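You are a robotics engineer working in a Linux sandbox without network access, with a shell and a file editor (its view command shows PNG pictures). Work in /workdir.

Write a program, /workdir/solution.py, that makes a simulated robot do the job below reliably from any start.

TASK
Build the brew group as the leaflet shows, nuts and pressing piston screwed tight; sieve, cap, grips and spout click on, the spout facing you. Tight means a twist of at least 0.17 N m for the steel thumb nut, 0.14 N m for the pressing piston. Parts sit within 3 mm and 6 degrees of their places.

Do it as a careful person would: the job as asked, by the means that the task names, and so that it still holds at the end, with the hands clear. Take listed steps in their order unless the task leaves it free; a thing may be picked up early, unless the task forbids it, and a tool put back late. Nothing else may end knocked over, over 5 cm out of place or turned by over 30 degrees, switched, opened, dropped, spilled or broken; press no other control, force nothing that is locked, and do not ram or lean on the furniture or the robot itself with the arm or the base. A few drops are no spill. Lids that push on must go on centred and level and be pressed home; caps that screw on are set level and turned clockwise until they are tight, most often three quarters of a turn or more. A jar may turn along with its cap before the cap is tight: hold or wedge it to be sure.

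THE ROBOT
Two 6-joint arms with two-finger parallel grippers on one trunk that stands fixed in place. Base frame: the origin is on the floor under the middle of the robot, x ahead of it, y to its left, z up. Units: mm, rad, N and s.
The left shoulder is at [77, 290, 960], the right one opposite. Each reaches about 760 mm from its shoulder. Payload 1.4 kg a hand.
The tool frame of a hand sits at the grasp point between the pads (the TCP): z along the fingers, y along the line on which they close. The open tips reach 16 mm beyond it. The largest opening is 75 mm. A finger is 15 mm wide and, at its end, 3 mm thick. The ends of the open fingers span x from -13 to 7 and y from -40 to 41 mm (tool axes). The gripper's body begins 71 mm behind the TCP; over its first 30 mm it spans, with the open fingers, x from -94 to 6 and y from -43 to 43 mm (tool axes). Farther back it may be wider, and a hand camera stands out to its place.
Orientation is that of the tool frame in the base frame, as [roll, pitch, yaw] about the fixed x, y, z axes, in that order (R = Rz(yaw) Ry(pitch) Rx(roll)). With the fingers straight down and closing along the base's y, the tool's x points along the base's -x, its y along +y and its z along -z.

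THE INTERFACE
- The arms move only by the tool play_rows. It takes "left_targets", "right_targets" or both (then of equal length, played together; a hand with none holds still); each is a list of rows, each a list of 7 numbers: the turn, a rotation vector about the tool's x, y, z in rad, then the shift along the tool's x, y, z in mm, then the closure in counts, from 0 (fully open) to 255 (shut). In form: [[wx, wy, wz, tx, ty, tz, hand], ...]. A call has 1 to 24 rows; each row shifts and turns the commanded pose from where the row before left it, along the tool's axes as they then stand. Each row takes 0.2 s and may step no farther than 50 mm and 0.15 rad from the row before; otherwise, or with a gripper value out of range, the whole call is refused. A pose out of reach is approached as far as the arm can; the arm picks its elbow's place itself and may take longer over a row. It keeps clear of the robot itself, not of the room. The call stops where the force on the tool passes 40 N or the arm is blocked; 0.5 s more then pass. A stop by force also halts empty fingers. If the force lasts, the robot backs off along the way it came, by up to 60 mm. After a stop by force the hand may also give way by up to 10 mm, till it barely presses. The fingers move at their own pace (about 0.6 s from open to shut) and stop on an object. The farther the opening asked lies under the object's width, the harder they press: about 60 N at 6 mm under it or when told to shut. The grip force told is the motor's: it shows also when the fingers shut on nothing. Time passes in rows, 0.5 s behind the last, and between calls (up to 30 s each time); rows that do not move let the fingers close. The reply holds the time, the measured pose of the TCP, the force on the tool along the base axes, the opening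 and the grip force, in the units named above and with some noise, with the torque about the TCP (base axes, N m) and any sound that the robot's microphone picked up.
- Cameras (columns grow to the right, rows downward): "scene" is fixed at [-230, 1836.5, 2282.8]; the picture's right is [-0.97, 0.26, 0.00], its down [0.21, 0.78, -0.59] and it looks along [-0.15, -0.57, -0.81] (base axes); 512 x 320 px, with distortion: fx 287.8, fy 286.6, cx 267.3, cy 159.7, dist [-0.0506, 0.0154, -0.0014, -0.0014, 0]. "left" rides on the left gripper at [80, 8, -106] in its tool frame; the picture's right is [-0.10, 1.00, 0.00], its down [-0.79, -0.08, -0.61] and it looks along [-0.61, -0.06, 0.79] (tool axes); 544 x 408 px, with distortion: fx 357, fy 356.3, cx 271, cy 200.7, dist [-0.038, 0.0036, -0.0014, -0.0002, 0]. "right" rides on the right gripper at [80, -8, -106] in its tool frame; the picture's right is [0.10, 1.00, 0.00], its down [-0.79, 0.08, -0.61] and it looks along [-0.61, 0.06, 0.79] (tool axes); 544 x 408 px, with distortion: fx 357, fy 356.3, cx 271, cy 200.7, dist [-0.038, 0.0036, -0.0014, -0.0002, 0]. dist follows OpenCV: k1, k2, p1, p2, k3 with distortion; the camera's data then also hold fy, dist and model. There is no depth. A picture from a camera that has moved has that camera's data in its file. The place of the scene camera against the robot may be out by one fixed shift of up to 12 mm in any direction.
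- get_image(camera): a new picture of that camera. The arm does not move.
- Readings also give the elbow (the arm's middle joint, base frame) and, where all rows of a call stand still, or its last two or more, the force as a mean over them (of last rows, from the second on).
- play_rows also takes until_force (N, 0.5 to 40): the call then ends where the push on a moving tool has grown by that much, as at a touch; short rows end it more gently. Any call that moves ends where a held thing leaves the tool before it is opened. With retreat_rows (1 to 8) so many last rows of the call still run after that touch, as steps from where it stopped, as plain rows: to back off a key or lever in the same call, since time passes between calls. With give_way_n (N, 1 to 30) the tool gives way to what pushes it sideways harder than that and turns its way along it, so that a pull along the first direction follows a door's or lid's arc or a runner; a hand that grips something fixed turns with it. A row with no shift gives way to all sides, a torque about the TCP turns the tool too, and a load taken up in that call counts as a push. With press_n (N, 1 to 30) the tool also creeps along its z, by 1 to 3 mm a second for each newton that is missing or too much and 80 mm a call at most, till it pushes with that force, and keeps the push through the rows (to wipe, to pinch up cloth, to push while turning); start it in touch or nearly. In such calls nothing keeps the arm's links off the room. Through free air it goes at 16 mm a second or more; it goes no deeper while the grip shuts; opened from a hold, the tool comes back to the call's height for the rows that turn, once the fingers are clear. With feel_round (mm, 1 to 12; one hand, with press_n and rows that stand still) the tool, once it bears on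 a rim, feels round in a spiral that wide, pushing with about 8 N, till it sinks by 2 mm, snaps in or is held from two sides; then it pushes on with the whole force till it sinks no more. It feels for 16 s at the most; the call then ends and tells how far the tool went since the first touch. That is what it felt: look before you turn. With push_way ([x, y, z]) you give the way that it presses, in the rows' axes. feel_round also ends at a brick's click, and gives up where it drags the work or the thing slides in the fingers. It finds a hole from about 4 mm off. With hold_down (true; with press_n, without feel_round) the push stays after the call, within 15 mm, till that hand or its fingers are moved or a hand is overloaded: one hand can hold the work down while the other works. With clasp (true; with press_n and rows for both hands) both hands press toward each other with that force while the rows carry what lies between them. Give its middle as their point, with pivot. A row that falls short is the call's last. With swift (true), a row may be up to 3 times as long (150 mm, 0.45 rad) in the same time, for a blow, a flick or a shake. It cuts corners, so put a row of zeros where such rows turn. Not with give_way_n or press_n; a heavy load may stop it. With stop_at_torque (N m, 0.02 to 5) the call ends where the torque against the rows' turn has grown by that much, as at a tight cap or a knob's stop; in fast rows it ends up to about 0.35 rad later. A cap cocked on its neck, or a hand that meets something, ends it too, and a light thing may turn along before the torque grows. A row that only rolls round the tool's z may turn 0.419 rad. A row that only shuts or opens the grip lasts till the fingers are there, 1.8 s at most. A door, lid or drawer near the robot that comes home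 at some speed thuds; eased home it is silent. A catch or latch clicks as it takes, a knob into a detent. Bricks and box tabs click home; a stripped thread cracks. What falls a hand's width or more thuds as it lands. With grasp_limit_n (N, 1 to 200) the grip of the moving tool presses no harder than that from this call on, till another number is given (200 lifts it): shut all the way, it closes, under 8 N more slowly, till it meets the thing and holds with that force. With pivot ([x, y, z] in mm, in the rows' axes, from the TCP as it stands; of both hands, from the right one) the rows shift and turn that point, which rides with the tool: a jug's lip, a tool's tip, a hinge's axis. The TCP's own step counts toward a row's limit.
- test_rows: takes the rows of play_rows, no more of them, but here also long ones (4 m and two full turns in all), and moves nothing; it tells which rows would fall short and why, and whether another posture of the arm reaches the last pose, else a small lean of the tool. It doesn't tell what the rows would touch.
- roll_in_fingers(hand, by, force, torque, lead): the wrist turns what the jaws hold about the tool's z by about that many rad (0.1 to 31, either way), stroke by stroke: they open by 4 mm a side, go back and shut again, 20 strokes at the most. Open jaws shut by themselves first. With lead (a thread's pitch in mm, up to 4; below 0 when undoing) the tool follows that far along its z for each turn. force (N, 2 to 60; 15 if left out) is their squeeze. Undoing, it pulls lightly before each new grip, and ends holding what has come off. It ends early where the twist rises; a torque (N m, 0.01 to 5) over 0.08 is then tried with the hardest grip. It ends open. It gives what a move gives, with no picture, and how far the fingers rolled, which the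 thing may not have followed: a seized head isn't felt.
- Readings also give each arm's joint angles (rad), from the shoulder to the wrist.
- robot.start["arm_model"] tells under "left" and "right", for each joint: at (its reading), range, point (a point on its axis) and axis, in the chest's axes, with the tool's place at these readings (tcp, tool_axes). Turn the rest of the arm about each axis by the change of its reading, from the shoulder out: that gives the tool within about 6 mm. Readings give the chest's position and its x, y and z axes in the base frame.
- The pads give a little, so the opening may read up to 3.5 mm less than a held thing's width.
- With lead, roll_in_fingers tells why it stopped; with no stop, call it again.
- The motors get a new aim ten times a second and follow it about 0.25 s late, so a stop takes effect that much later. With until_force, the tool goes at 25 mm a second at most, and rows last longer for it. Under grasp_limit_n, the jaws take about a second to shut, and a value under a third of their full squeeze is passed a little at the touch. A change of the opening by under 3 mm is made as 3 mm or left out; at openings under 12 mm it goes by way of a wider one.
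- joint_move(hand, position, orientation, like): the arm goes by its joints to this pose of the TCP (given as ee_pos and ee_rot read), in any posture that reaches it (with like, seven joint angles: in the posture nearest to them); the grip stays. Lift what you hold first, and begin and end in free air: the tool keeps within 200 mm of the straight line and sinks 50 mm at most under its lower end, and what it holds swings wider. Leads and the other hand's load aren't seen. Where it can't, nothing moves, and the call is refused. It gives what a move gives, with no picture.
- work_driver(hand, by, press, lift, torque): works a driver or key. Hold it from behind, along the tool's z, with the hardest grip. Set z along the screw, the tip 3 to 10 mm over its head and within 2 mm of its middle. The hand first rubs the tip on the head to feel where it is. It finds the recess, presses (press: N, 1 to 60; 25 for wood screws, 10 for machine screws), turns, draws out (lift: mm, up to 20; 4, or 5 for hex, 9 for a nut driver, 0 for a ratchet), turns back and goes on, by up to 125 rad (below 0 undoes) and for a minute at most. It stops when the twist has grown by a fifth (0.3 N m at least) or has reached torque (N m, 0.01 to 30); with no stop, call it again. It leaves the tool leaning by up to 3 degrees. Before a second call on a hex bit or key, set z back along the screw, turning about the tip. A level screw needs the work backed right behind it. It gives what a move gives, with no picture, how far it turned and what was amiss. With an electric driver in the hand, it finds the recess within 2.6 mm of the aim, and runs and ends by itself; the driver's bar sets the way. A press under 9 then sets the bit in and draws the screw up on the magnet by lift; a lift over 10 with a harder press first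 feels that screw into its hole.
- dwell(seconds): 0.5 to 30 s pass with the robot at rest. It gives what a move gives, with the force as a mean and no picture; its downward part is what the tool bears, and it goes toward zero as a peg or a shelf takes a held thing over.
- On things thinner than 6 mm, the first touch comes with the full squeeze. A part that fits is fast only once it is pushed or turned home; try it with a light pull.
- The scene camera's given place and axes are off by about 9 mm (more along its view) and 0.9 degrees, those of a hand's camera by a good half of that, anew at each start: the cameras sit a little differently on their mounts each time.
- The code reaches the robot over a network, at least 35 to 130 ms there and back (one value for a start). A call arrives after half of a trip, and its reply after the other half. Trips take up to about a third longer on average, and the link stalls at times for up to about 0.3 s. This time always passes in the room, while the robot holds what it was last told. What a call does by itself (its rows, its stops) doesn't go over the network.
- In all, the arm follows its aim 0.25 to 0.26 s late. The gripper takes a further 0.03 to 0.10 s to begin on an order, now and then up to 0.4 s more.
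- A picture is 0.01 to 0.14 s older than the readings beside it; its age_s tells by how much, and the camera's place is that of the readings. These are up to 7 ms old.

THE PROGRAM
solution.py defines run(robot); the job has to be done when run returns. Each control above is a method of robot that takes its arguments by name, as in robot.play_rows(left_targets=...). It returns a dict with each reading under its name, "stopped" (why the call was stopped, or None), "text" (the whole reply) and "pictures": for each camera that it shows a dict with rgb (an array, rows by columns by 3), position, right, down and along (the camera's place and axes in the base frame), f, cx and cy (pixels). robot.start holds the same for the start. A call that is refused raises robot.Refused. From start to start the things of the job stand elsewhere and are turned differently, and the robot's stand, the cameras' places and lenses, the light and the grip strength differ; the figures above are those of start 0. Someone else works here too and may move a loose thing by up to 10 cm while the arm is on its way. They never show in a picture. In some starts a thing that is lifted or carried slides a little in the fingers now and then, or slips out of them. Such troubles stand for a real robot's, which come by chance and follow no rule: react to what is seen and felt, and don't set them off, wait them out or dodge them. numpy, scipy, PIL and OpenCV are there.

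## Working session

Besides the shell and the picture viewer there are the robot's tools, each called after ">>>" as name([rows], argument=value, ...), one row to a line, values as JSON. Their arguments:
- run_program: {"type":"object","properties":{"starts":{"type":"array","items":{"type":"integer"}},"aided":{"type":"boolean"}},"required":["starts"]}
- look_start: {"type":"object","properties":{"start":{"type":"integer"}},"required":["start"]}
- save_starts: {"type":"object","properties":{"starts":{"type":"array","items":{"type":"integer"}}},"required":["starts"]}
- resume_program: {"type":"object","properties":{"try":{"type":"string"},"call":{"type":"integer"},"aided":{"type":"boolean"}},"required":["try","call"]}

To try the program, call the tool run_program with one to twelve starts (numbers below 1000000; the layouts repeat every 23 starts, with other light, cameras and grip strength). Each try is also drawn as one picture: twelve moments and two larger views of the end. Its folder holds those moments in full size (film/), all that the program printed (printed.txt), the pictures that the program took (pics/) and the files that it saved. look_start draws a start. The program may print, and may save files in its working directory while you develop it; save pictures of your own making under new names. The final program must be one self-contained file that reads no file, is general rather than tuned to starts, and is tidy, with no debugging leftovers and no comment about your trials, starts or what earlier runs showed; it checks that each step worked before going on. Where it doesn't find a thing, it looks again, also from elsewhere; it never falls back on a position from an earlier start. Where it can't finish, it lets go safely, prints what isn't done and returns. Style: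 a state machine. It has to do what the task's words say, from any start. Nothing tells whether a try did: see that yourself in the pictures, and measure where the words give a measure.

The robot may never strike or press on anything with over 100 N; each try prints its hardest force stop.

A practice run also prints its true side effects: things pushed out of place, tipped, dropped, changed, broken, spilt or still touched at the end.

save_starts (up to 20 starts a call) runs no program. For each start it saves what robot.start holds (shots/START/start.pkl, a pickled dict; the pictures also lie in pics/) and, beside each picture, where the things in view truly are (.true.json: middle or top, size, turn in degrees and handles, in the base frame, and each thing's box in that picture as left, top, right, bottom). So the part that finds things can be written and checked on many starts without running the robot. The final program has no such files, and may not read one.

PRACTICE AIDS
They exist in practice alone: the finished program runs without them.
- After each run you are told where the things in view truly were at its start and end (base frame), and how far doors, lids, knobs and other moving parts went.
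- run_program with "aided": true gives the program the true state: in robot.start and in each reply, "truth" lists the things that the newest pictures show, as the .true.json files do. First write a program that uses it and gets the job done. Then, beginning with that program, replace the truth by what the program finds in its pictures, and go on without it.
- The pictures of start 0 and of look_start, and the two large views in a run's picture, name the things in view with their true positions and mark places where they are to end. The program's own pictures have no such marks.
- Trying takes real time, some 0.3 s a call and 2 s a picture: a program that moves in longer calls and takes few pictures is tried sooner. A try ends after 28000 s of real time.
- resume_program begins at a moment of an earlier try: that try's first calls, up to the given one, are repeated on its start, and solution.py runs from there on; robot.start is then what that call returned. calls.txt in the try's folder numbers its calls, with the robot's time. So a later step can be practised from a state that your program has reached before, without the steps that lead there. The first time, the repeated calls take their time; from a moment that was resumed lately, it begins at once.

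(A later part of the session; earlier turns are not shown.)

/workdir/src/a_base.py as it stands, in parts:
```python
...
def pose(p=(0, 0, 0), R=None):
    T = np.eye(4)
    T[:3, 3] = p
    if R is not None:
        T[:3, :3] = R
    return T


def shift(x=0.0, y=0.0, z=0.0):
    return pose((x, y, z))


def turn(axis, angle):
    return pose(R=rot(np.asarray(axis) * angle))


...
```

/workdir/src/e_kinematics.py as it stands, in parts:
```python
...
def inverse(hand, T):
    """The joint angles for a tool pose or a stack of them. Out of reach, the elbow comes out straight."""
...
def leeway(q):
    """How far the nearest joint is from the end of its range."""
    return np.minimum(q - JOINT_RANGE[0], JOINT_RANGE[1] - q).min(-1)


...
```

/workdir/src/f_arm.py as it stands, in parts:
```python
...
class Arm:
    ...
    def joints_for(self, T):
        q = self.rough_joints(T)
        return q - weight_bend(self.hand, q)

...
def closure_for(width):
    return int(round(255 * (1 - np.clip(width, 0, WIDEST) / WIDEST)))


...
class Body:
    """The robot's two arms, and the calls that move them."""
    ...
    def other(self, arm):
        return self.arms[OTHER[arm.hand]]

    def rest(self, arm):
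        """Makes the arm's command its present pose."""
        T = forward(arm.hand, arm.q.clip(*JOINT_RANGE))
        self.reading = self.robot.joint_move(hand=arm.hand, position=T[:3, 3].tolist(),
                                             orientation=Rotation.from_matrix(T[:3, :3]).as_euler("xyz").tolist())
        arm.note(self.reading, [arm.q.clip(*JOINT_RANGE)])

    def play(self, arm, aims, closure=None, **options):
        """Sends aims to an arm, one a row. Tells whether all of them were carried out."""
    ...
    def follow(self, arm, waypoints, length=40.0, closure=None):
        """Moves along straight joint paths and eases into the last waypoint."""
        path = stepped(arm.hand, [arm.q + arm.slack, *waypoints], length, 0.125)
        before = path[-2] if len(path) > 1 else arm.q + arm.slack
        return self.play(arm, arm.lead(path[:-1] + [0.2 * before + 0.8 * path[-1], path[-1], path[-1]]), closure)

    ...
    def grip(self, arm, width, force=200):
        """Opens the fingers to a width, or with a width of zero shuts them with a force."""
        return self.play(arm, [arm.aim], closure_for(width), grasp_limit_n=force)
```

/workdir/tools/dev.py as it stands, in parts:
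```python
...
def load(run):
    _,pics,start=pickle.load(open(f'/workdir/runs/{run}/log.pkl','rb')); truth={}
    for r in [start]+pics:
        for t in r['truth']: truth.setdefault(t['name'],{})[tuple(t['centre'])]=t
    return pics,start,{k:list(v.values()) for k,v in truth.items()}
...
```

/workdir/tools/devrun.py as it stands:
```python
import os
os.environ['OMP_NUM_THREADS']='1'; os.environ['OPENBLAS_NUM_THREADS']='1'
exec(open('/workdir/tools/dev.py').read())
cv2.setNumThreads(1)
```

>>> run_program(starts=[1,7], aided=true)

```text
start 1: the program ran to its end; ended at 380 s after 254 calls; force stops 0; side effects: none; picture: runs/012_start1/film.png
truly, at the start (base frame, mm): brew group base middle [570.0, 60.0, 810.0], turned -83.0 degrees; ejector piston middle [414.0, 240.0, 770.0], turned 176.0 degrees; locking pin middle [346.0, 317.0, 755.0], turned 102.0 degrees; piston ring middle [369.0, 368.0, 758.0], turned -91.0 degrees; brew cylinder middle [488.0, 246.0, 770.0], turned 91.0 degrees; long spring middle [459.0, 362.0, 777.0], turned -91.0 degrees; side frame middle [564.0, 356.0, 801.0], turned -91.0 degrees; long spring middle [460.0, 422.0, 777.0], turned -91.0 degrees; side frame middle [563.0, 266.0, 801.0], turned -91.0 degrees; head plate middle [626.0, -251.0, 759.0], turned -103.0 degrees; valve plunger middle [516.0, -364.0, 763.0], turned 3.0 degrees; coffee sieve middle [370.0, 438.0, 758.0], turned -91.0 degrees; steel thumb nut middle [535.0, -172.0, 755.0], turned -14.0 degrees; steel thumb nut middle [557.0, -112.0, 755.0], turned -163.0 degrees; pressing piston middle [509.0, -309.0, 778.0], turned -23.0 degrees; valve cap middle [401.0, -51.0, 752.0], turned 144.0 degrees
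truly, at the end (base frame, mm): brew group base middle [570.0, 60.0, 810.0], turned -83.0 degrees; ejector piston middle [414.0, 240.0, 770.0], turned 176.0 degrees; locking pin middle [346.0, 317.0, 755.0], turned 102.0 degrees; piston ring middle [369.0, 368.0, 758.0], turned -91.0 degrees; brew cylinder middle [488.0, 246.0, 770.0], turned 91.0 degrees; long spring middle [459.0, 362.0, 777.0], turned -91.0 degrees; side frame middle [564.0, 356.0, 801.0], turned -91.0 degrees; long spring middle [460.0, 422.0, 777.0], turned -91.0 degrees; side frame middle [563.0, 266.0, 801.0], turned -91.0 degrees; head plate middle [626.0, -251.0, 759.0], turned -103.0 degrees; valve plunger middle [516.0, -364.0, 763.0], turned 3.0 degrees; coffee sieve middle [370.0, 438.0, 758.0], turned -91.0 degrees; steel thumb nut middle [535.0, -172.0, 755.0], turned -14.0 degrees; steel thumb nut middle [557.0, -112.0, 755.0], turned -163.0 degrees; pressing piston middle [509.0, -309.0, 778.0], turned -23.0 degrees; valve cap middle [401.0, -51.0, 752.0], turned 144.0 degrees

start 7: the program ran to its end; ended at 390 s after 254 calls; force stops 0; side effects: none; picture: runs/012_start7/film.png
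truly, at the start (base frame, mm): brew group base middle [507.0, 104.0, 810.0], turned 5.0 degrees; ejector piston middle [338.0, 268.0, 762.0], turned -123.0 degrees; locking pin middle [670.0, 256.0, 747.0], turned -164.0 degrees; piston ring middle [386.0, 405.0, 758.0], turned -90.0 degrees; brew cylinder middle [476.0, 305.0, 770.0], turned -90.0 degrees; long spring middle [476.0, 400.0, 777.0], turned -90.0 degrees; side frame middle [581.0, 395.0, 801.0], turned -90.0 degrees; long spring middle [476.0, 460.0, 777.0], turned -90.0 degrees; side frame middle [581.0, 305.0, 801.0], turned -90.0 degrees; head plate middle [591.0, -140.0, 763.0], turned -90.0 degrees; valve plunger middle [358.0, -105.0, 763.0], turned 58.0 degrees; steel thumb nut middle [532.0, -53.0, 755.0], turned 42.0 degrees; steel thumb nut middle [524.0, -153.0, 755.0], turned 31.0 degrees; pressing piston middle [501.0, -210.0, 778.0], turned -90.0 degrees; valve cap middle [442.0, -196.0, 760.0], turned 136.0 degrees; release grip middle [550.0, -285.0, 755.0], turned 162.0 degrees
truly, at the end (base frame, mm): brew group base middle [507.0, 104.0, 810.0], turned 5.0 degrees; ejector piston middle [338.0, 268.0, 762.0], turned -123.0 degrees; locking pin middle [670.0, 256.0, 747.0], turned -164.0 degrees; piston ring middle [386.0, 405.0, 758.0], turned -90.0 degrees; brew cylinder middle [476.0, 305.0, 770.0], turned -90.0 degrees; long spring middle [476.0, 400.0, 777.0], turned -90.0 degrees; side frame middle [581.0, 395.0, 801.0], turned -90.0 degrees; long spring middle [476.0, 460.0, 777.0], turned -90.0 degrees; side frame middle [581.0, 305.0, 801.0], turned -90.0 degrees; head plate middle [591.0, -140.0, 763.0], turned -90.0 degrees; valve plunger middle [358.0, -105.0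, 763.0], turned 58.0 degrees; steel thumb nut middle [524.0, -153.0, 755.0], turned 31.0 degrees; pressing piston middle [501.0, -210.0, 778.0], turned -90.0 degrees; valve cap middle [442.0, -196.0, 760.0], turned 136.0 degrees; coffee spout middle [647.0, -165.0, 749.0], turned 165.0 degrees; release grip middle [550.0, -285.0, 755.0], turned 162.0 degrees
```

```bash
cd /workdir && for f in runs/012*/out.txt; do echo $f; tail -22 $f; done
```

```text
runs/012_start1/out.txt
down [ 0.09 14.01  0.05  0.03  0.05 -0.01]
up [ 0.17 -3.62 -0.95  0.63  0.1   0.02]
down [-1.67 15.22  0.97 -0.33  2.21 -0.06]
up [-1.79  4.51 -0.8   1.65  2.14 -0.04]
down [ 0.09 14.17  1.23 -1.03 -0.01  0.11]
up [-0.48  3.19 -0.06 -0.23 -0.32  2.04]
down [-1.22 21.18  0.48  0.29  0.42 -0.08]
up [-3.12  1.46 -0.68 -0.16  2.56 -0.15]
[[-3.21 -7.46  3.47  4.82  3.14  2.56]
 [-4.64 -1.99  1.27  0.98 -0.91  2.13]
 [ 0.64 -6.34 -5.1   2.16 -1.88  1.91]
 [-2.87 -0.96  4.73  0.38 -0.52 -0.84]
 [-3.16  0.31 -4.52  6.54 -2.66 -0.8 ]
 [-3.19 -2.96  9.27 11.77  7.2   1.27]
 [-3.28 -3.95  0.93  2.73  3.98  1.71]
 [ 2.75 -1.77  1.55  3.36 -2.16 -5.46]
 [ 3.44 -3.11  2.94  1.12  2.07  7.53]
 [ 3.52 -3.7   4.61 -3.54  5.37 -2.5 ]]
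0 [ 0.26  0.03  0.03 -2.64 -2.9   0.01] [1.43 0.49 0.54 3.46 2.41 0.43] within [1.58 0.52 0.59 2.99 2.16 0.43]
1 [-0.05 -0.04  0.06 -0.68 -2.63 -0.05] [1.2  0.37 0.44 2.89 2.69 0.68] within [1.3  0.41 0.48 2.26 2.26 0.75]
2 [ 0.03  0.01 -0.   -0.51 -4.43 -0.03] [1.22 0.36 0.5  3.24 3.59 0.7 ] within [1.34 0.39 0.53 2.42 2.14 0.78]
3 [ 0.15  0.02 -0.03  0.64 -1.16 -0.05] [1.32 0.5  0.4  2.38 2.24 0.54] within [1.45 0.55 0.44 2.04 2.26 0.59]
runs/012_start7/out.txt
down [ 0.89 18.66  2.6  -3.14  0.56 -0.07]
up [-0.85  3.16 -2.32  1.49  0.72  1.86]
down [-1.64 10.43  2.11 -1.26  0.19 -0.05]
up [-1.26  7.39 -2.67  1.98  0.4  -0.1 ]
down [-0.89 13.02  2.28 -1.75  0.06  0.02]
up [ 1.13 -1.06 -3.19  1.88 -1.25 -2.17]
down [-1.99 10.08  2.98 -2.09  0.   -0.01]
up [-3.44  5.69 -1.25  1.1   0.28 -0.06]
[[ -3.61  -2.72  -3.41  -0.51  -3.76 -12.5 ]
 [ -5.93   1.63   7.09  -0.59   0.52   1.04]
 [  2.25  -2.11   0.49   3.56   1.36   1.86]
 [  5.73  -6.51  -9.11  -5.11   8.68   6.12]
 [ -3.99   2.88  -9.02 -10.33   0.93   0.07]
 [ -4.7   -5.93   8.03   3.29   3.63  -3.68]
 [ -7.94 -10.81   1.37   9.22   4.18  -5.2 ]
 [  1.99  -5.12  -7.21  -3.59   0.45  -1.36]
 [ -0.94   6.05   8.29   2.65  -0.69  -3.58]
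 [  0.63  -7.18  -2.52  -1.24  -1.11   0.61]]
0 [ 0.22 -0.02  0.24 -2.26 -3.41  0.02] [1.51 0.7  0.72 4.62 2.37 0.71] within [1.67 0.78 0.77 3.76 2.32 0.8 ]
1 [-0.09 -0.06  0.18 -1.88 -3.41 -0.06] [1.46 0.64 0.56 3.8  2.3  0.51] within [1.6  0.69 0.58 3.43 1.99 0.55]
2 [ 0.   -0.07  0.11 -0.78 -3.89  0.04] [1.7  0.56 0.52 3.95 2.18 0.65] within [1.87 0.62 0.56 3.45 1.87 0.71]
3 [ 0.04  0.02  0.15 -1.1  -1.73 -0.  ] [1.71 0.43 0.54 3.27 1.98 0.8 ] within [1.81 0.47 0.59 3.21 1.96 0.89]
```

```bash
cd /workdir && python3 - <<'E'
import pickle,numpy as np
np.set_printoptions(suppress=True,linewidth=170,precision=1)
R=np.array(pickle.load(open('runs/011_start1/L.pkl','rb')))
aim,q=R[:,0],R[:,1]
for j in range(6): print(j,np.diff(q[:60,j])*1000)
E
cat > solution.py <<'E'
exec(open('/workdir/tools/devrun.py').read())
def run(robot):
    sys.stdout=open('out.txt','w',buffering=1)
    b=Body(robot); h='left'; a=b.arms[h]; b.rest(a)
    T=shift(350,200,930)@turn(Z,-.3)@turn(Y,np.pi-.2)
    b.follow(a,[a.joints_for(T)]); b.play(a,[a.q-DROOP])
    def show(t):
        r=b.reading; print(t,r[h+'_ee_pos'],r[h+'_ee_rot'],r[h+'_joint angles'],r[h+'_contact_force'],r[h+'_ft_torque'])
    np.set_printoptions(precision=3)
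    for k in range(5): b.play(a,[a.aim]); show('zero')
    for k in range(3): b.reading=robot.dwell(seconds=1); show('dwell')
    for j in (3,4):
      e=np.eye(6)[j]
      for k in range(4): b.play(a,[a.aim+e*.002,a.aim]); show('tiny%d'%j)
      for k in range(6): b.play(a,[a.aim+e*.03,a.aim+e*.03,a.aim,a.aim]); show('big%d'%j)
E
```

```text
0 [-1.   2.4  0.6  0.2  1.5  0.1  0.1  0.1  3.4  2.2  1.7  1.6  0.8  1.4  2.4  1.7  2.9  0.5  0.3  2.3  3.   2.1  1.1  1.8  0.   3.7 -0.8  0.5  3.5  0.7  2.6 -0.   3.6
  0.5 -0.1  0.1  3.3  2.3  0.1 -0.2  3.6  1.   3.7 -0.6 -1.2  1.3 -3.1 -0.2  1.9 -1.6 -0.9 -0.4 -0.1 -0.2 -0.7 -0.3 -2.8 -1.1 -1.4]
1 [-0.7  4.3  1.1  0.6 -0.6  2.4  0.1  4.7  0.   0.1 -0.   0.8  6.6  0.1  0.2 -0.1 -0.3  9.9 -0.7  0.6  0.   0.2  7.2 -0.5  0.6 -0.1  5.5  1.1  0.7 -0.5  0.3  3.7 -0.
  6.7  0.2 -0.  -0.2 -0.2  5.2  0.3  0.5 -0.1 -0.4  8.4 -0.   0.2  0.  -0.2  0.   0.3 -0.2 -0.1 -0.2  0.5 -1.3  0.  -0.7  0.1  0.1]
2 [ 2.9  0.1  2.   2.6  2.9  0.4  7.1  0.2  0.7  0.4  1.9  3.5 -0.4  0.3  2.   6.7  0.1 -0.5  0.5  0.3 -0.1  5.6  0.2  0.8 -0.1  0.3  2.  -0.   0.5  4.6  0.4  0.2  0.1
  2.9  0.2  0.1  5.   1.5 -0.3  3.2  5.6  0.5  1.3  0.2  0.1 -0.  -0.1  0.  -0.1 -0.5 -0.   0.1  0.1 -1.6  0.7 -0.  -0.4 -0.3  0.5]
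3 [-0.5  0.8 -0.1  0.  -0.4 -0.1  0.1  1.4 -1.2  1.2 -0.  -0.2  5.9  0.2 -0.1 -0.2  0.3  6.6  1.2  0.6 -0.1  0.3  9.  -0.7  1.3  0.4  3.5  1.9 -0.2  0.1  0.1  5.5  0.1
  6.3  0.   0.2  0.3 -0.3  5.6 -0.1 -0.   0.5 -0.3  5.7  0.1 -0.2 -0.1  0.2 -0.1 -0.7  0.2 -1.8  0.3  1.9 -4.  -0.1 -2.7 -0.3 -1.6]
4 [ 0.6 -0.3  0.4  0.2 -0.3  2.1  0.1  0.1 -0.4  0.7 -0.2  4.7  3.3  0.2  0.2 -0.2 -0.1  7.3  0.2  0.2  0.4  0.7  5.5 -0.1  0.   0.5  4.5  0.3 -0.3  1.4  5.8 -0.  -0.3
  3.3  1.9  0.1  0.2  5.2  2.  -0.1  1.7 -0.  -0.2  4.6  2.5 -0.5  0.6 -0.2 -2.1  0.3  0.  -0.2 -0.  -0.1 -3.1 -0.2 -0.5  0.6 -0.3]
5 [ 6.8  2.1 -0.1 -0.   0.1  5.  -0.  -0.   0.1 -0.2  2.   1.1  2.2 -0.1 -0.1  0.1  2.   2.9  2.  -0.1  2.2  1.8  1.1  0.   2.   4.9  4.1  1.9  0.1  0.9  2.1  2.   0.1
  2.9  2.   2.  -0.1  3.   2.   0.   0.1  3.   0.1  6.1  0.9  0.1 -1.1  0.   0.  -0.1 -0.   0.1  0.   0.  -2.2 -1.9  0.1 -0.1  0.1]
```

>>> run_program(starts=[1], aided=true)

```text
start 1: the program ran to its end; ended at 36 s after 31 calls; force stops 0; side effects: none; picture: runs/013_start1/film.png
truly, at the start (base frame, mm): brew group base middle [570.0, 60.0, 810.0], turned -83.0 degrees; ejector piston middle [414.0, 240.0, 770.0], turned 176.0 degrees; locking pin middle [346.0, 317.0, 755.0], turned 102.0 degrees; piston ring middle [369.0, 368.0, 758.0], turned -91.0 degrees; brew cylinder middle [488.0, 246.0, 770.0], turned 91.0 degrees; long spring middle [459.0, 362.0, 777.0], turned -91.0 degrees; side frame middle [564.0, 356.0, 801.0], turned -91.0 degrees; long spring middle [460.0, 422.0, 777.0], turned -91.0 degrees; side frame middle [563.0, 266.0, 801.0], turned -91.0 degrees; head plate middle [626.0, -251.0, 759.0], turned -103.0 degrees; valve plunger middle [516.0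, -364.0, 763.0], turned 3.0 degrees; coffee sieve middle [370.0, 438.0, 758.0], turned -91.0 degrees; steel thumb nut middle [535.0, -172.0, 755.0], turned -14.0 degrees; steel thumb nut middle [557.0, -112.0, 755.0], turned -163.0 degrees; pressing piston middle [509.0, -309.0, 778.0], turned -23.0 degrees; valve cap middle [401.0, -51.0, 752.0], turned 144.0 degrees
truly, at the end (base frame, mm): brew group base middle [570.0, 60.0, 810.0], turned -83.0 degrees; ejector piston middle [414.0, 240.0, 770.0], turned 176.0 degrees; locking pin middle [346.0, 317.0, 755.0], turned 102.0 degrees; piston ring middle [369.0, 368.0, 758.0], turned -91.0 degrees; brew cylinder middle [488.0, 246.0, 770.0], turned 91.0 degrees; long spring middle [459.0, 362.0, 777.0], turned -91.0 degrees; side frame middle [564.0, 356.0, 801.0], turned -91.0 degrees; long spring middle [460.0, 422.0, 777.0], turned -91.0 degrees; side frame middle [563.0, 266.0, 801.0], turned -91.0 degrees; head plate middle [626.0, -251.0, 759.0], turned -103.0 degrees; valve plunger middle [516.0, -364.0, 763.0], turned 3.0 degrees; coffee sieve middle [370.0, 438.0, 758.0], turned -91.0 degrees; steel thumb nut middle [535.0, -172.0, 755.0], turned -14.0 degrees; steel thumb nut middle [557.0, -112.0, 755.0], turned -163.0 degrees; pressing piston middle [509.0, -309.0, 778.0], turned -23.0 degrees; valve cap middle [401.0, -51.0, 752.0], turned 144.0 degrees
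```

```bash
cd /workdir && cat runs/013*/out.txt
```

```text
zero [349.2, 197.8, 928.8] [-3.128, 0.195, 2.841] [0.332, 0.134, 0.0, 1.869, 0.941, 1.564, 0.03] [0.2, 0.5, -0.2] [0.03, -0.03, -0.03]
zero [349.2, 197.8, 928.8] [-3.128, 0.195, 2.841] [0.332, 0.134, 0.0, 1.869, 0.941, 1.564, 0.03] [-1.3, -0.5, -0.1] [-0.01, 0.0, -0.07]
zero [349.2, 197.8, 928.8] [-3.128, 0.195, 2.841] [0.332, 0.134, 0.0, 1.869, 0.941, 1.564, 0.03] [0.2, 0.6, -1.5] [0.0, -0.02, -0.01]
zero [349.2, 197.8, 928.9] [-3.128, 0.195, 2.841] [0.332, 0.134, 0.0, 1.869, 0.941, 1.564, 0.03] [-0.2, -0.6, -1.3] [0.0, 0.0, -0.01]
zero [349.2, 197.8, 928.9] [-3.128, 0.195, 2.841] [0.332, 0.134, 0.0, 1.869, 0.942, 1.564, 0.03] [0.0, -0.4, -0.3] [0.01, -0.04, 0.0]
dwell [349.3, 197.8, 928.9] [-3.128, 0.195, 2.841] [0.332, 0.134, 0.0, 1.869, 0.942, 1.564, 0.03] [0.1, -0.3, -0.4] [-0.02, -0.01, -0.01]
dwell [349.3, 197.8, 928.9] [-3.128, 0.195, 2.841] [0.332, 0.134, 0.0, 1.868, 0.942, 1.564, 0.03] [0.2, -0.1, -0.6] [0.04, 0.0, 0.02]
dwell [349.3, 197.8, 928.9] [-3.128, 0.195, 2.841] [0.332, 0.134, 0.0, 1.868, 0.942, 1.564, 0.03] [0.4, 0.5, 0.9] [-0.02, 0.01, 0.02]
tiny3 [349.3, 197.8, 928.9] [-3.128, 0.195, 2.841] [0.332, 0.134, 0.0, 1.868, 0.942, 1.564, 0.03] [-0.2, 0.1, -0.2] [0.0, 0.02, -0.01]
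tiny3 [349.3, 197.8, 929.0] [-3.127, 0.197, 2.842] [0.332, 0.134, 0.0, 1.868, 0.942, 1.564, 0.03] [0.2, -0.3, 0.1] [0.03, 0.0, 0.02]
tiny3 [349.3, 197.8, 929.0] [-3.127, 0.197, 2.842] [0.332, 0.134, 0.0, 1.868, 0.942, 1.564, 0.03] [-0.9, 1.0, -0.8] [0.04, -0.02, 0.03]
tiny3 [349.3, 197.8, 929.0] [-3.127, 0.197, 2.842] [0.332, 0.134, 0.0, 1.868, 0.942, 1.564, 0.03] [1.0, 0.5, -0.4] [-0.01, 0.0, -0.01]
big3 [346.6, 198.6, 929.3] [-3.127, 0.185, 2.841] [0.332, 0.134, 0.0, 1.868, 0.955, 1.562, 0.03] [-0.7, -0.5, -0.7] [0.03, 0.0, 0.0]
big3 [348.1, 198.0, 929.2] [-3.128, 0.192, 2.841] [0.332, 0.134, 0.0, 1.869, 0.948, 1.562, 0.03] [0.5, 0.5, 0.6] [0.01, 0.03, 0.01]
big3 [347.0, 199.0, 929.3] [-3.127, 0.185, 2.843] [0.33, 0.134, 0.0, 1.868, 0.953, 1.562, 0.03] [0.2, -0.3, -0.7] [0.0, 0.0, 0.01]
big3 [347.3, 198.3, 929.1] [-3.128, 0.189, 2.841] [0.332, 0.134, 0.0, 1.868, 0.949, 1.562, 0.03] [0.3, 0.4, -0.3] [0.0, 0.01, 0.01]
big3 [347.2, 198.8, 929.2] [-3.128, 0.187, 2.841] [0.33, 0.134, 0.0, 1.868, 0.951, 1.562, 0.03] [-0.5, 0.2, -0.5] [0.0, 0.05, 0.03]
big3 [347.3, 198.9, 929.2] [-3.128, 0.187, 2.843] [0.33, 0.134, 0.0, 1.868, 0.951, 1.562, 0.03] [1.0, 0.2, -0.2] [0.0, 0.02, -0.02]
tiny4 [347.7, 198.0, 929.0] [-3.128, 0.19, 2.841] [0.332, 0.134, 0.0, 1.869, 0.948, 1.562, 0.03] [0.7, -0.2, 0.0] [0.04, 0.05, -0.01]
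tiny4 [347.7, 198.0, 929.0] [-3.128, 0.19, 2.841] [0.332, 0.134, 0.0, 1.869, 0.948, 1.562, 0.03] [0.3, 0.8, 0.9] [0.03, -0.01, 0.0]
tiny4 [347.7, 198.0, 929.0] [-3.128, 0.19, 2.841] [0.332, 0.134, 0.0, 1.869, 0.948, 1.562, 0.03] [0.0, -0.5, 0.1] [0.0, 0.01, -0.01]
tiny4 [347.7, 198.0, 929.0] [-3.128, 0.19, 2.841] [0.332, 0.134, 0.0, 1.869, 0.948, 1.562, 0.03] [-0.3, -1.0, 0.4] [-0.01, 0.02, 0.02]
big4 [348.2, 199.5, 929.0] [-3.137, 0.19, 2.841] [0.332, 0.134, 0.0, 1.869, 0.948, 1.573, 0.031] [-0.8, 0.3, -1.0] [0.03, 0.03, 0.02]
big4 [348.2, 199.5, 929.0] [-3.138, 0.19, 2.84] [0.332, 0.134, 0.0, 1.869, 0.948, 1.573, 0.03] [1.7, -0.5, -0.2] [0.01, 0.05, 0.03]
big4 [348.4, 199.7, 929.0] [-3.14, 0.19, 2.84] [0.333, 0.134, 0.0, 1.869, 0.948, 1.576, 0.031] [0.5, 0.1, -0.4] [0.06, 0.04, -0.01]
big4 [348.2, 199.1, 928.9] [-3.135, 0.19, 2.84] [0.332, 0.134, 0.0, 1.869, 0.948, 1.569, 0.03] [0.1, -0.1, 0.9] [0.02, 0.0, 0.04]
big4 [348.4, 199.5, 928.9] [-3.138, 0.19, 2.841] [0.332, 0.134, 0.0, 1.869, 0.948, 1.573, 0.031] [-1.5, -0.3, -0.3] [0.04, 0.0, 0.01]
big4 [348.5, 199.6, 928.9] [-3.136, 0.19, 2.841] [0.332, 0.134, 0.0, 1.869, 0.948, 1.573, 0.031] [-0.5, 1.1, 0.1] [0.04, 0.03, 0.0]
```

```bash
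cd /workdir && df -h /workdir | tail -1 && du -sh runs
cat > solution.py <<'E'
exec(open('/workdir/tools/devrun.py').read())
SURVEY = ((-25, 300, -15, 0, -15), (0, 270, -10, 15, 0), (28, 290, -15, -12, -10), (50, 320, -5, 0, 25),
          (50, 420, 5, 10, -30), (32, 440, -10, 0, 75), (22, 400, -8, -15, 0), (0, 410, 0, 0, 20), (-22, 420, 5, -10, -10),
          (-12, 500, 22, 0, 25), (8, 470, 0, 12, -75), (14, 510, 22, 0, -15), (38, 510, 22, -8, -25))
def hand_pose(p,heading,pitch,lean=0): return pose(p)@turn(Z,heading)@turn(X,lean)@turn(Y,np.pi-pitch)
def around(h,az,r,pitch,lean,roll,z=930):
    s=-SIDE[h]; a=s*az*DEG+(13*DEG if h=='right' else 0)
    return hand_pose([*(SHOULDERS[h][:2]+r*np.array([np.cos(a),np.sin(a)])),z],a+s*roll*DEG,pitch*DEG,s*lean*DEG)
def run(robot):
    sys.stdout=open('out.txt','w',buffering=1)
    b=Body(robot); L=[]
    def pic(a,tag):
        r=robot.get_image(camera=a.hand); d=dict(r['pictures'][a.hand]); d['rgb']=cv2.imencode('.png',d['rgb'])[1]
        L.append(dict(hand=a.hand,tag=tag,q=a.q,bent=a.bent,width=a.width,pic=d,truth=r.get('truth'),oq=b.other(a).bent,ow=b.other(a).width))
    for h in HANDS:
        a=b.arms[h]; b.rest(a); b.follow(a,[a.joints_for(around(h,-25,270,0,0,0,960))])
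    for h in HANDS:
        a=b.arms[h]
        for k,v in enumerate(SURVEY):
            b.follow(a,[a.joints_for(around(h,*v))],closure=closure_for(12)); pic(a,'s')
            if k in (3,6): b.grip(a,75 if k==3 else 45); pic(a,'m'); b.grip(a,12)
        b.follow(a,[a.joints_for(around(h,-25,270,0,0,0,960))])
    pickle.dump(L,open('S.pkl','wb'))
E
python3 - <<'E'
exec(open('solution.py').read())
for h in HANDS:
    for v in SURVEY:
        q=inverse(h,around(h,*v)); print(h,v,q,round(leeway(q),2))
import pickle
for s in range(20):
    r=pickle.load(open(f'shots/{s}/start.pkl','rb')); print(s,r['left_ee_pos'],r['right_ee_pos'],end='; ')
E
```

```text
/dev/vda        252G  2.1G   80G   3% /
602M	runs
left (-25, 300, -15, 0, -15) [ 0.49  0.53  1.43  1.44 -0.05  0.2 ] 0.1
left (0, 270, -10, 15, 0) [ 0.12  0.36  1.66  1.33 -0.23 -0.17] 0.21
left (28, 290, -15, -12, -10) [-0.53  0.53  1.45  1.47  0.14  0.27] 0.07
left (50, 320, -5, 0, 25) [-0.94  0.43  1.52  1.27  0.03 -0.37] 0.26
left (50, 420, 5, 10, -30) [-0.78  0.6   1.24  1.15 -0.12  0.45] 0.39
left (32, 440, -10, 0, 75) [-0.71  0.85  0.86  1.5   0.16 -1.15] 0.03
left (22, 400, -8, -15, 0) [-0.47  0.93  0.73  1.65  0.25  0.13] -0.11
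left (0, 410, 0, 0, 20) [-0.03  0.75  0.99  1.4  -0.   -0.32] 0.14
left (-22, 420, 5, -10, -10) [0.33 0.75 0.99 1.35 0.19 0.22] 0.18
left (-12, 500, 22, 0, 25) [ 0.23  0.77  0.96  1.07 -0.17 -0.43] 0.47
left (8, 470, 0, 12, -75) [-0.03  0.67  1.14  1.13 -0.08  1.2 ] 0.4
left (14, 510, 22, 0, -15) [-0.26  0.81  0.89  1.07  0.1   0.25] 0.46
left (38, 510, 22, -8, -25) [-0.72  0.95  0.63  1.27  0.3   0.43] 0.21
right (-25, 300, -15, 0, -15) [-0.27  0.53  1.43  1.44  0.05 -0.2 ] 0.1
right (0, 270, -10, 15, 0) [0.11 0.36 1.66 1.33 0.23 0.17] 0.21
right (28, 290, -15, -12, -10) [ 0.76  0.53  1.45  1.47 -0.14 -0.27] 0.07
right (50, 320, -5, 0, 25) [ 1.17  0.43  1.52  1.27 -0.03  0.37] 0.26
right (50, 420, 5, 10, -30) [ 1.01  0.6   1.24  1.15  0.12 -0.45] 0.39
right (32, 440, -10, 0, 75) [ 0.94  0.85  0.86  1.5  -0.16  1.15] 0.03
right (22, 400, -8, -15, 0) [ 0.7   0.93  0.73  1.65 -0.25 -0.13] -0.11
right (0, 410, 0, 0, 20) [0.26 0.75 0.99 1.4  0.   0.32] 0.14
right (-22, 420, 5, -10, -10) [-0.1   0.75  0.99  1.35 -0.19 -0.22] 0.18
right (-12, 500, 22, 0, 25) [-0.    0.77  0.96  1.07  0.17  0.43] 0.47
right (8, 470, 0, 12, -75) [ 0.25  0.67  1.14  1.13  0.08 -1.2 ] 0.4
right (14, 510, 22, 0, -15) [ 0.48  0.81  0.89  1.07 -0.1  -0.25] 0.46
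right (38, 510, 22, -8, -25) [ 0.95  0.95  0.63  1.27 -0.3  -0.43] 0.21
0 [307.9, 131.5, 1008.8] [273.9, -441.3, 958.8]; 1 [256.5, 467.7, 960.0] [306.6, -126.9, 987.1]; 2 [237.2, 496.3, 959.5] [281.3, -428.7, 957.2]; 3 [335.2, 207.1, 961.7] [290.6, -413.3, 960.1]; 4 [238.1, 494.9, 995.2] [282.0, -428.5, 960.6]; 5 [325.1, 224.4, 962.5] [266.7, -40.9, 986.3]; 6 [318.4, 233.3, 1007.3] [294.5, -407.2, 958.3]; 7 [284.6, 175.2, 1016.0] [288.8, -423.7, 1011.0]; 8 [248.2, 482.8, 959.9] [274.7, -443.5, 959.2]; 9 [307.2, 128.5, 964.1] [317.3, -100.8, 963.1]; 10 [268.4, 452.6, 960.3] [305.7, -129.3, 1003.5]; 11 [241.5, 489.5, 982.9] [278.3, -435.1, 958.8]; 12 [320.0, 93.2, 963.7] [247.2, -475.4, 960.1]; 13 [239.1, 488.5, 960.1] [278.7, -431.5, 959.9]; 14 [255.3, 468.8, 1007.6] [267.0, -453.0, 961.1]; 15 [277.3, 444.0, 1019.0] [247.6, -480.4, 960.0]; 16 [299.2, 150.6, 1015.1] [298.4, -146.3, 1006.6]; 17 [316.6, 239.1, 1022.5] [290.2, -424.9, 997.6]; 18 [348.2, 189.2, 963.5] [350.9, -178.6, 962.9]; 19 [263.1, 460.9, 981.9] [262.1, -465.4, 1016.2]; 
```

```bash
cd /workdir && sed -i 's/(22, 400, -8, -15, 0)/(22, 380, -2, -12, 0)/; s/(32, 440, -10, 0, 75)/(32, 430, -10, 0, 75)/' solution.py
```

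```text
(no output)
```

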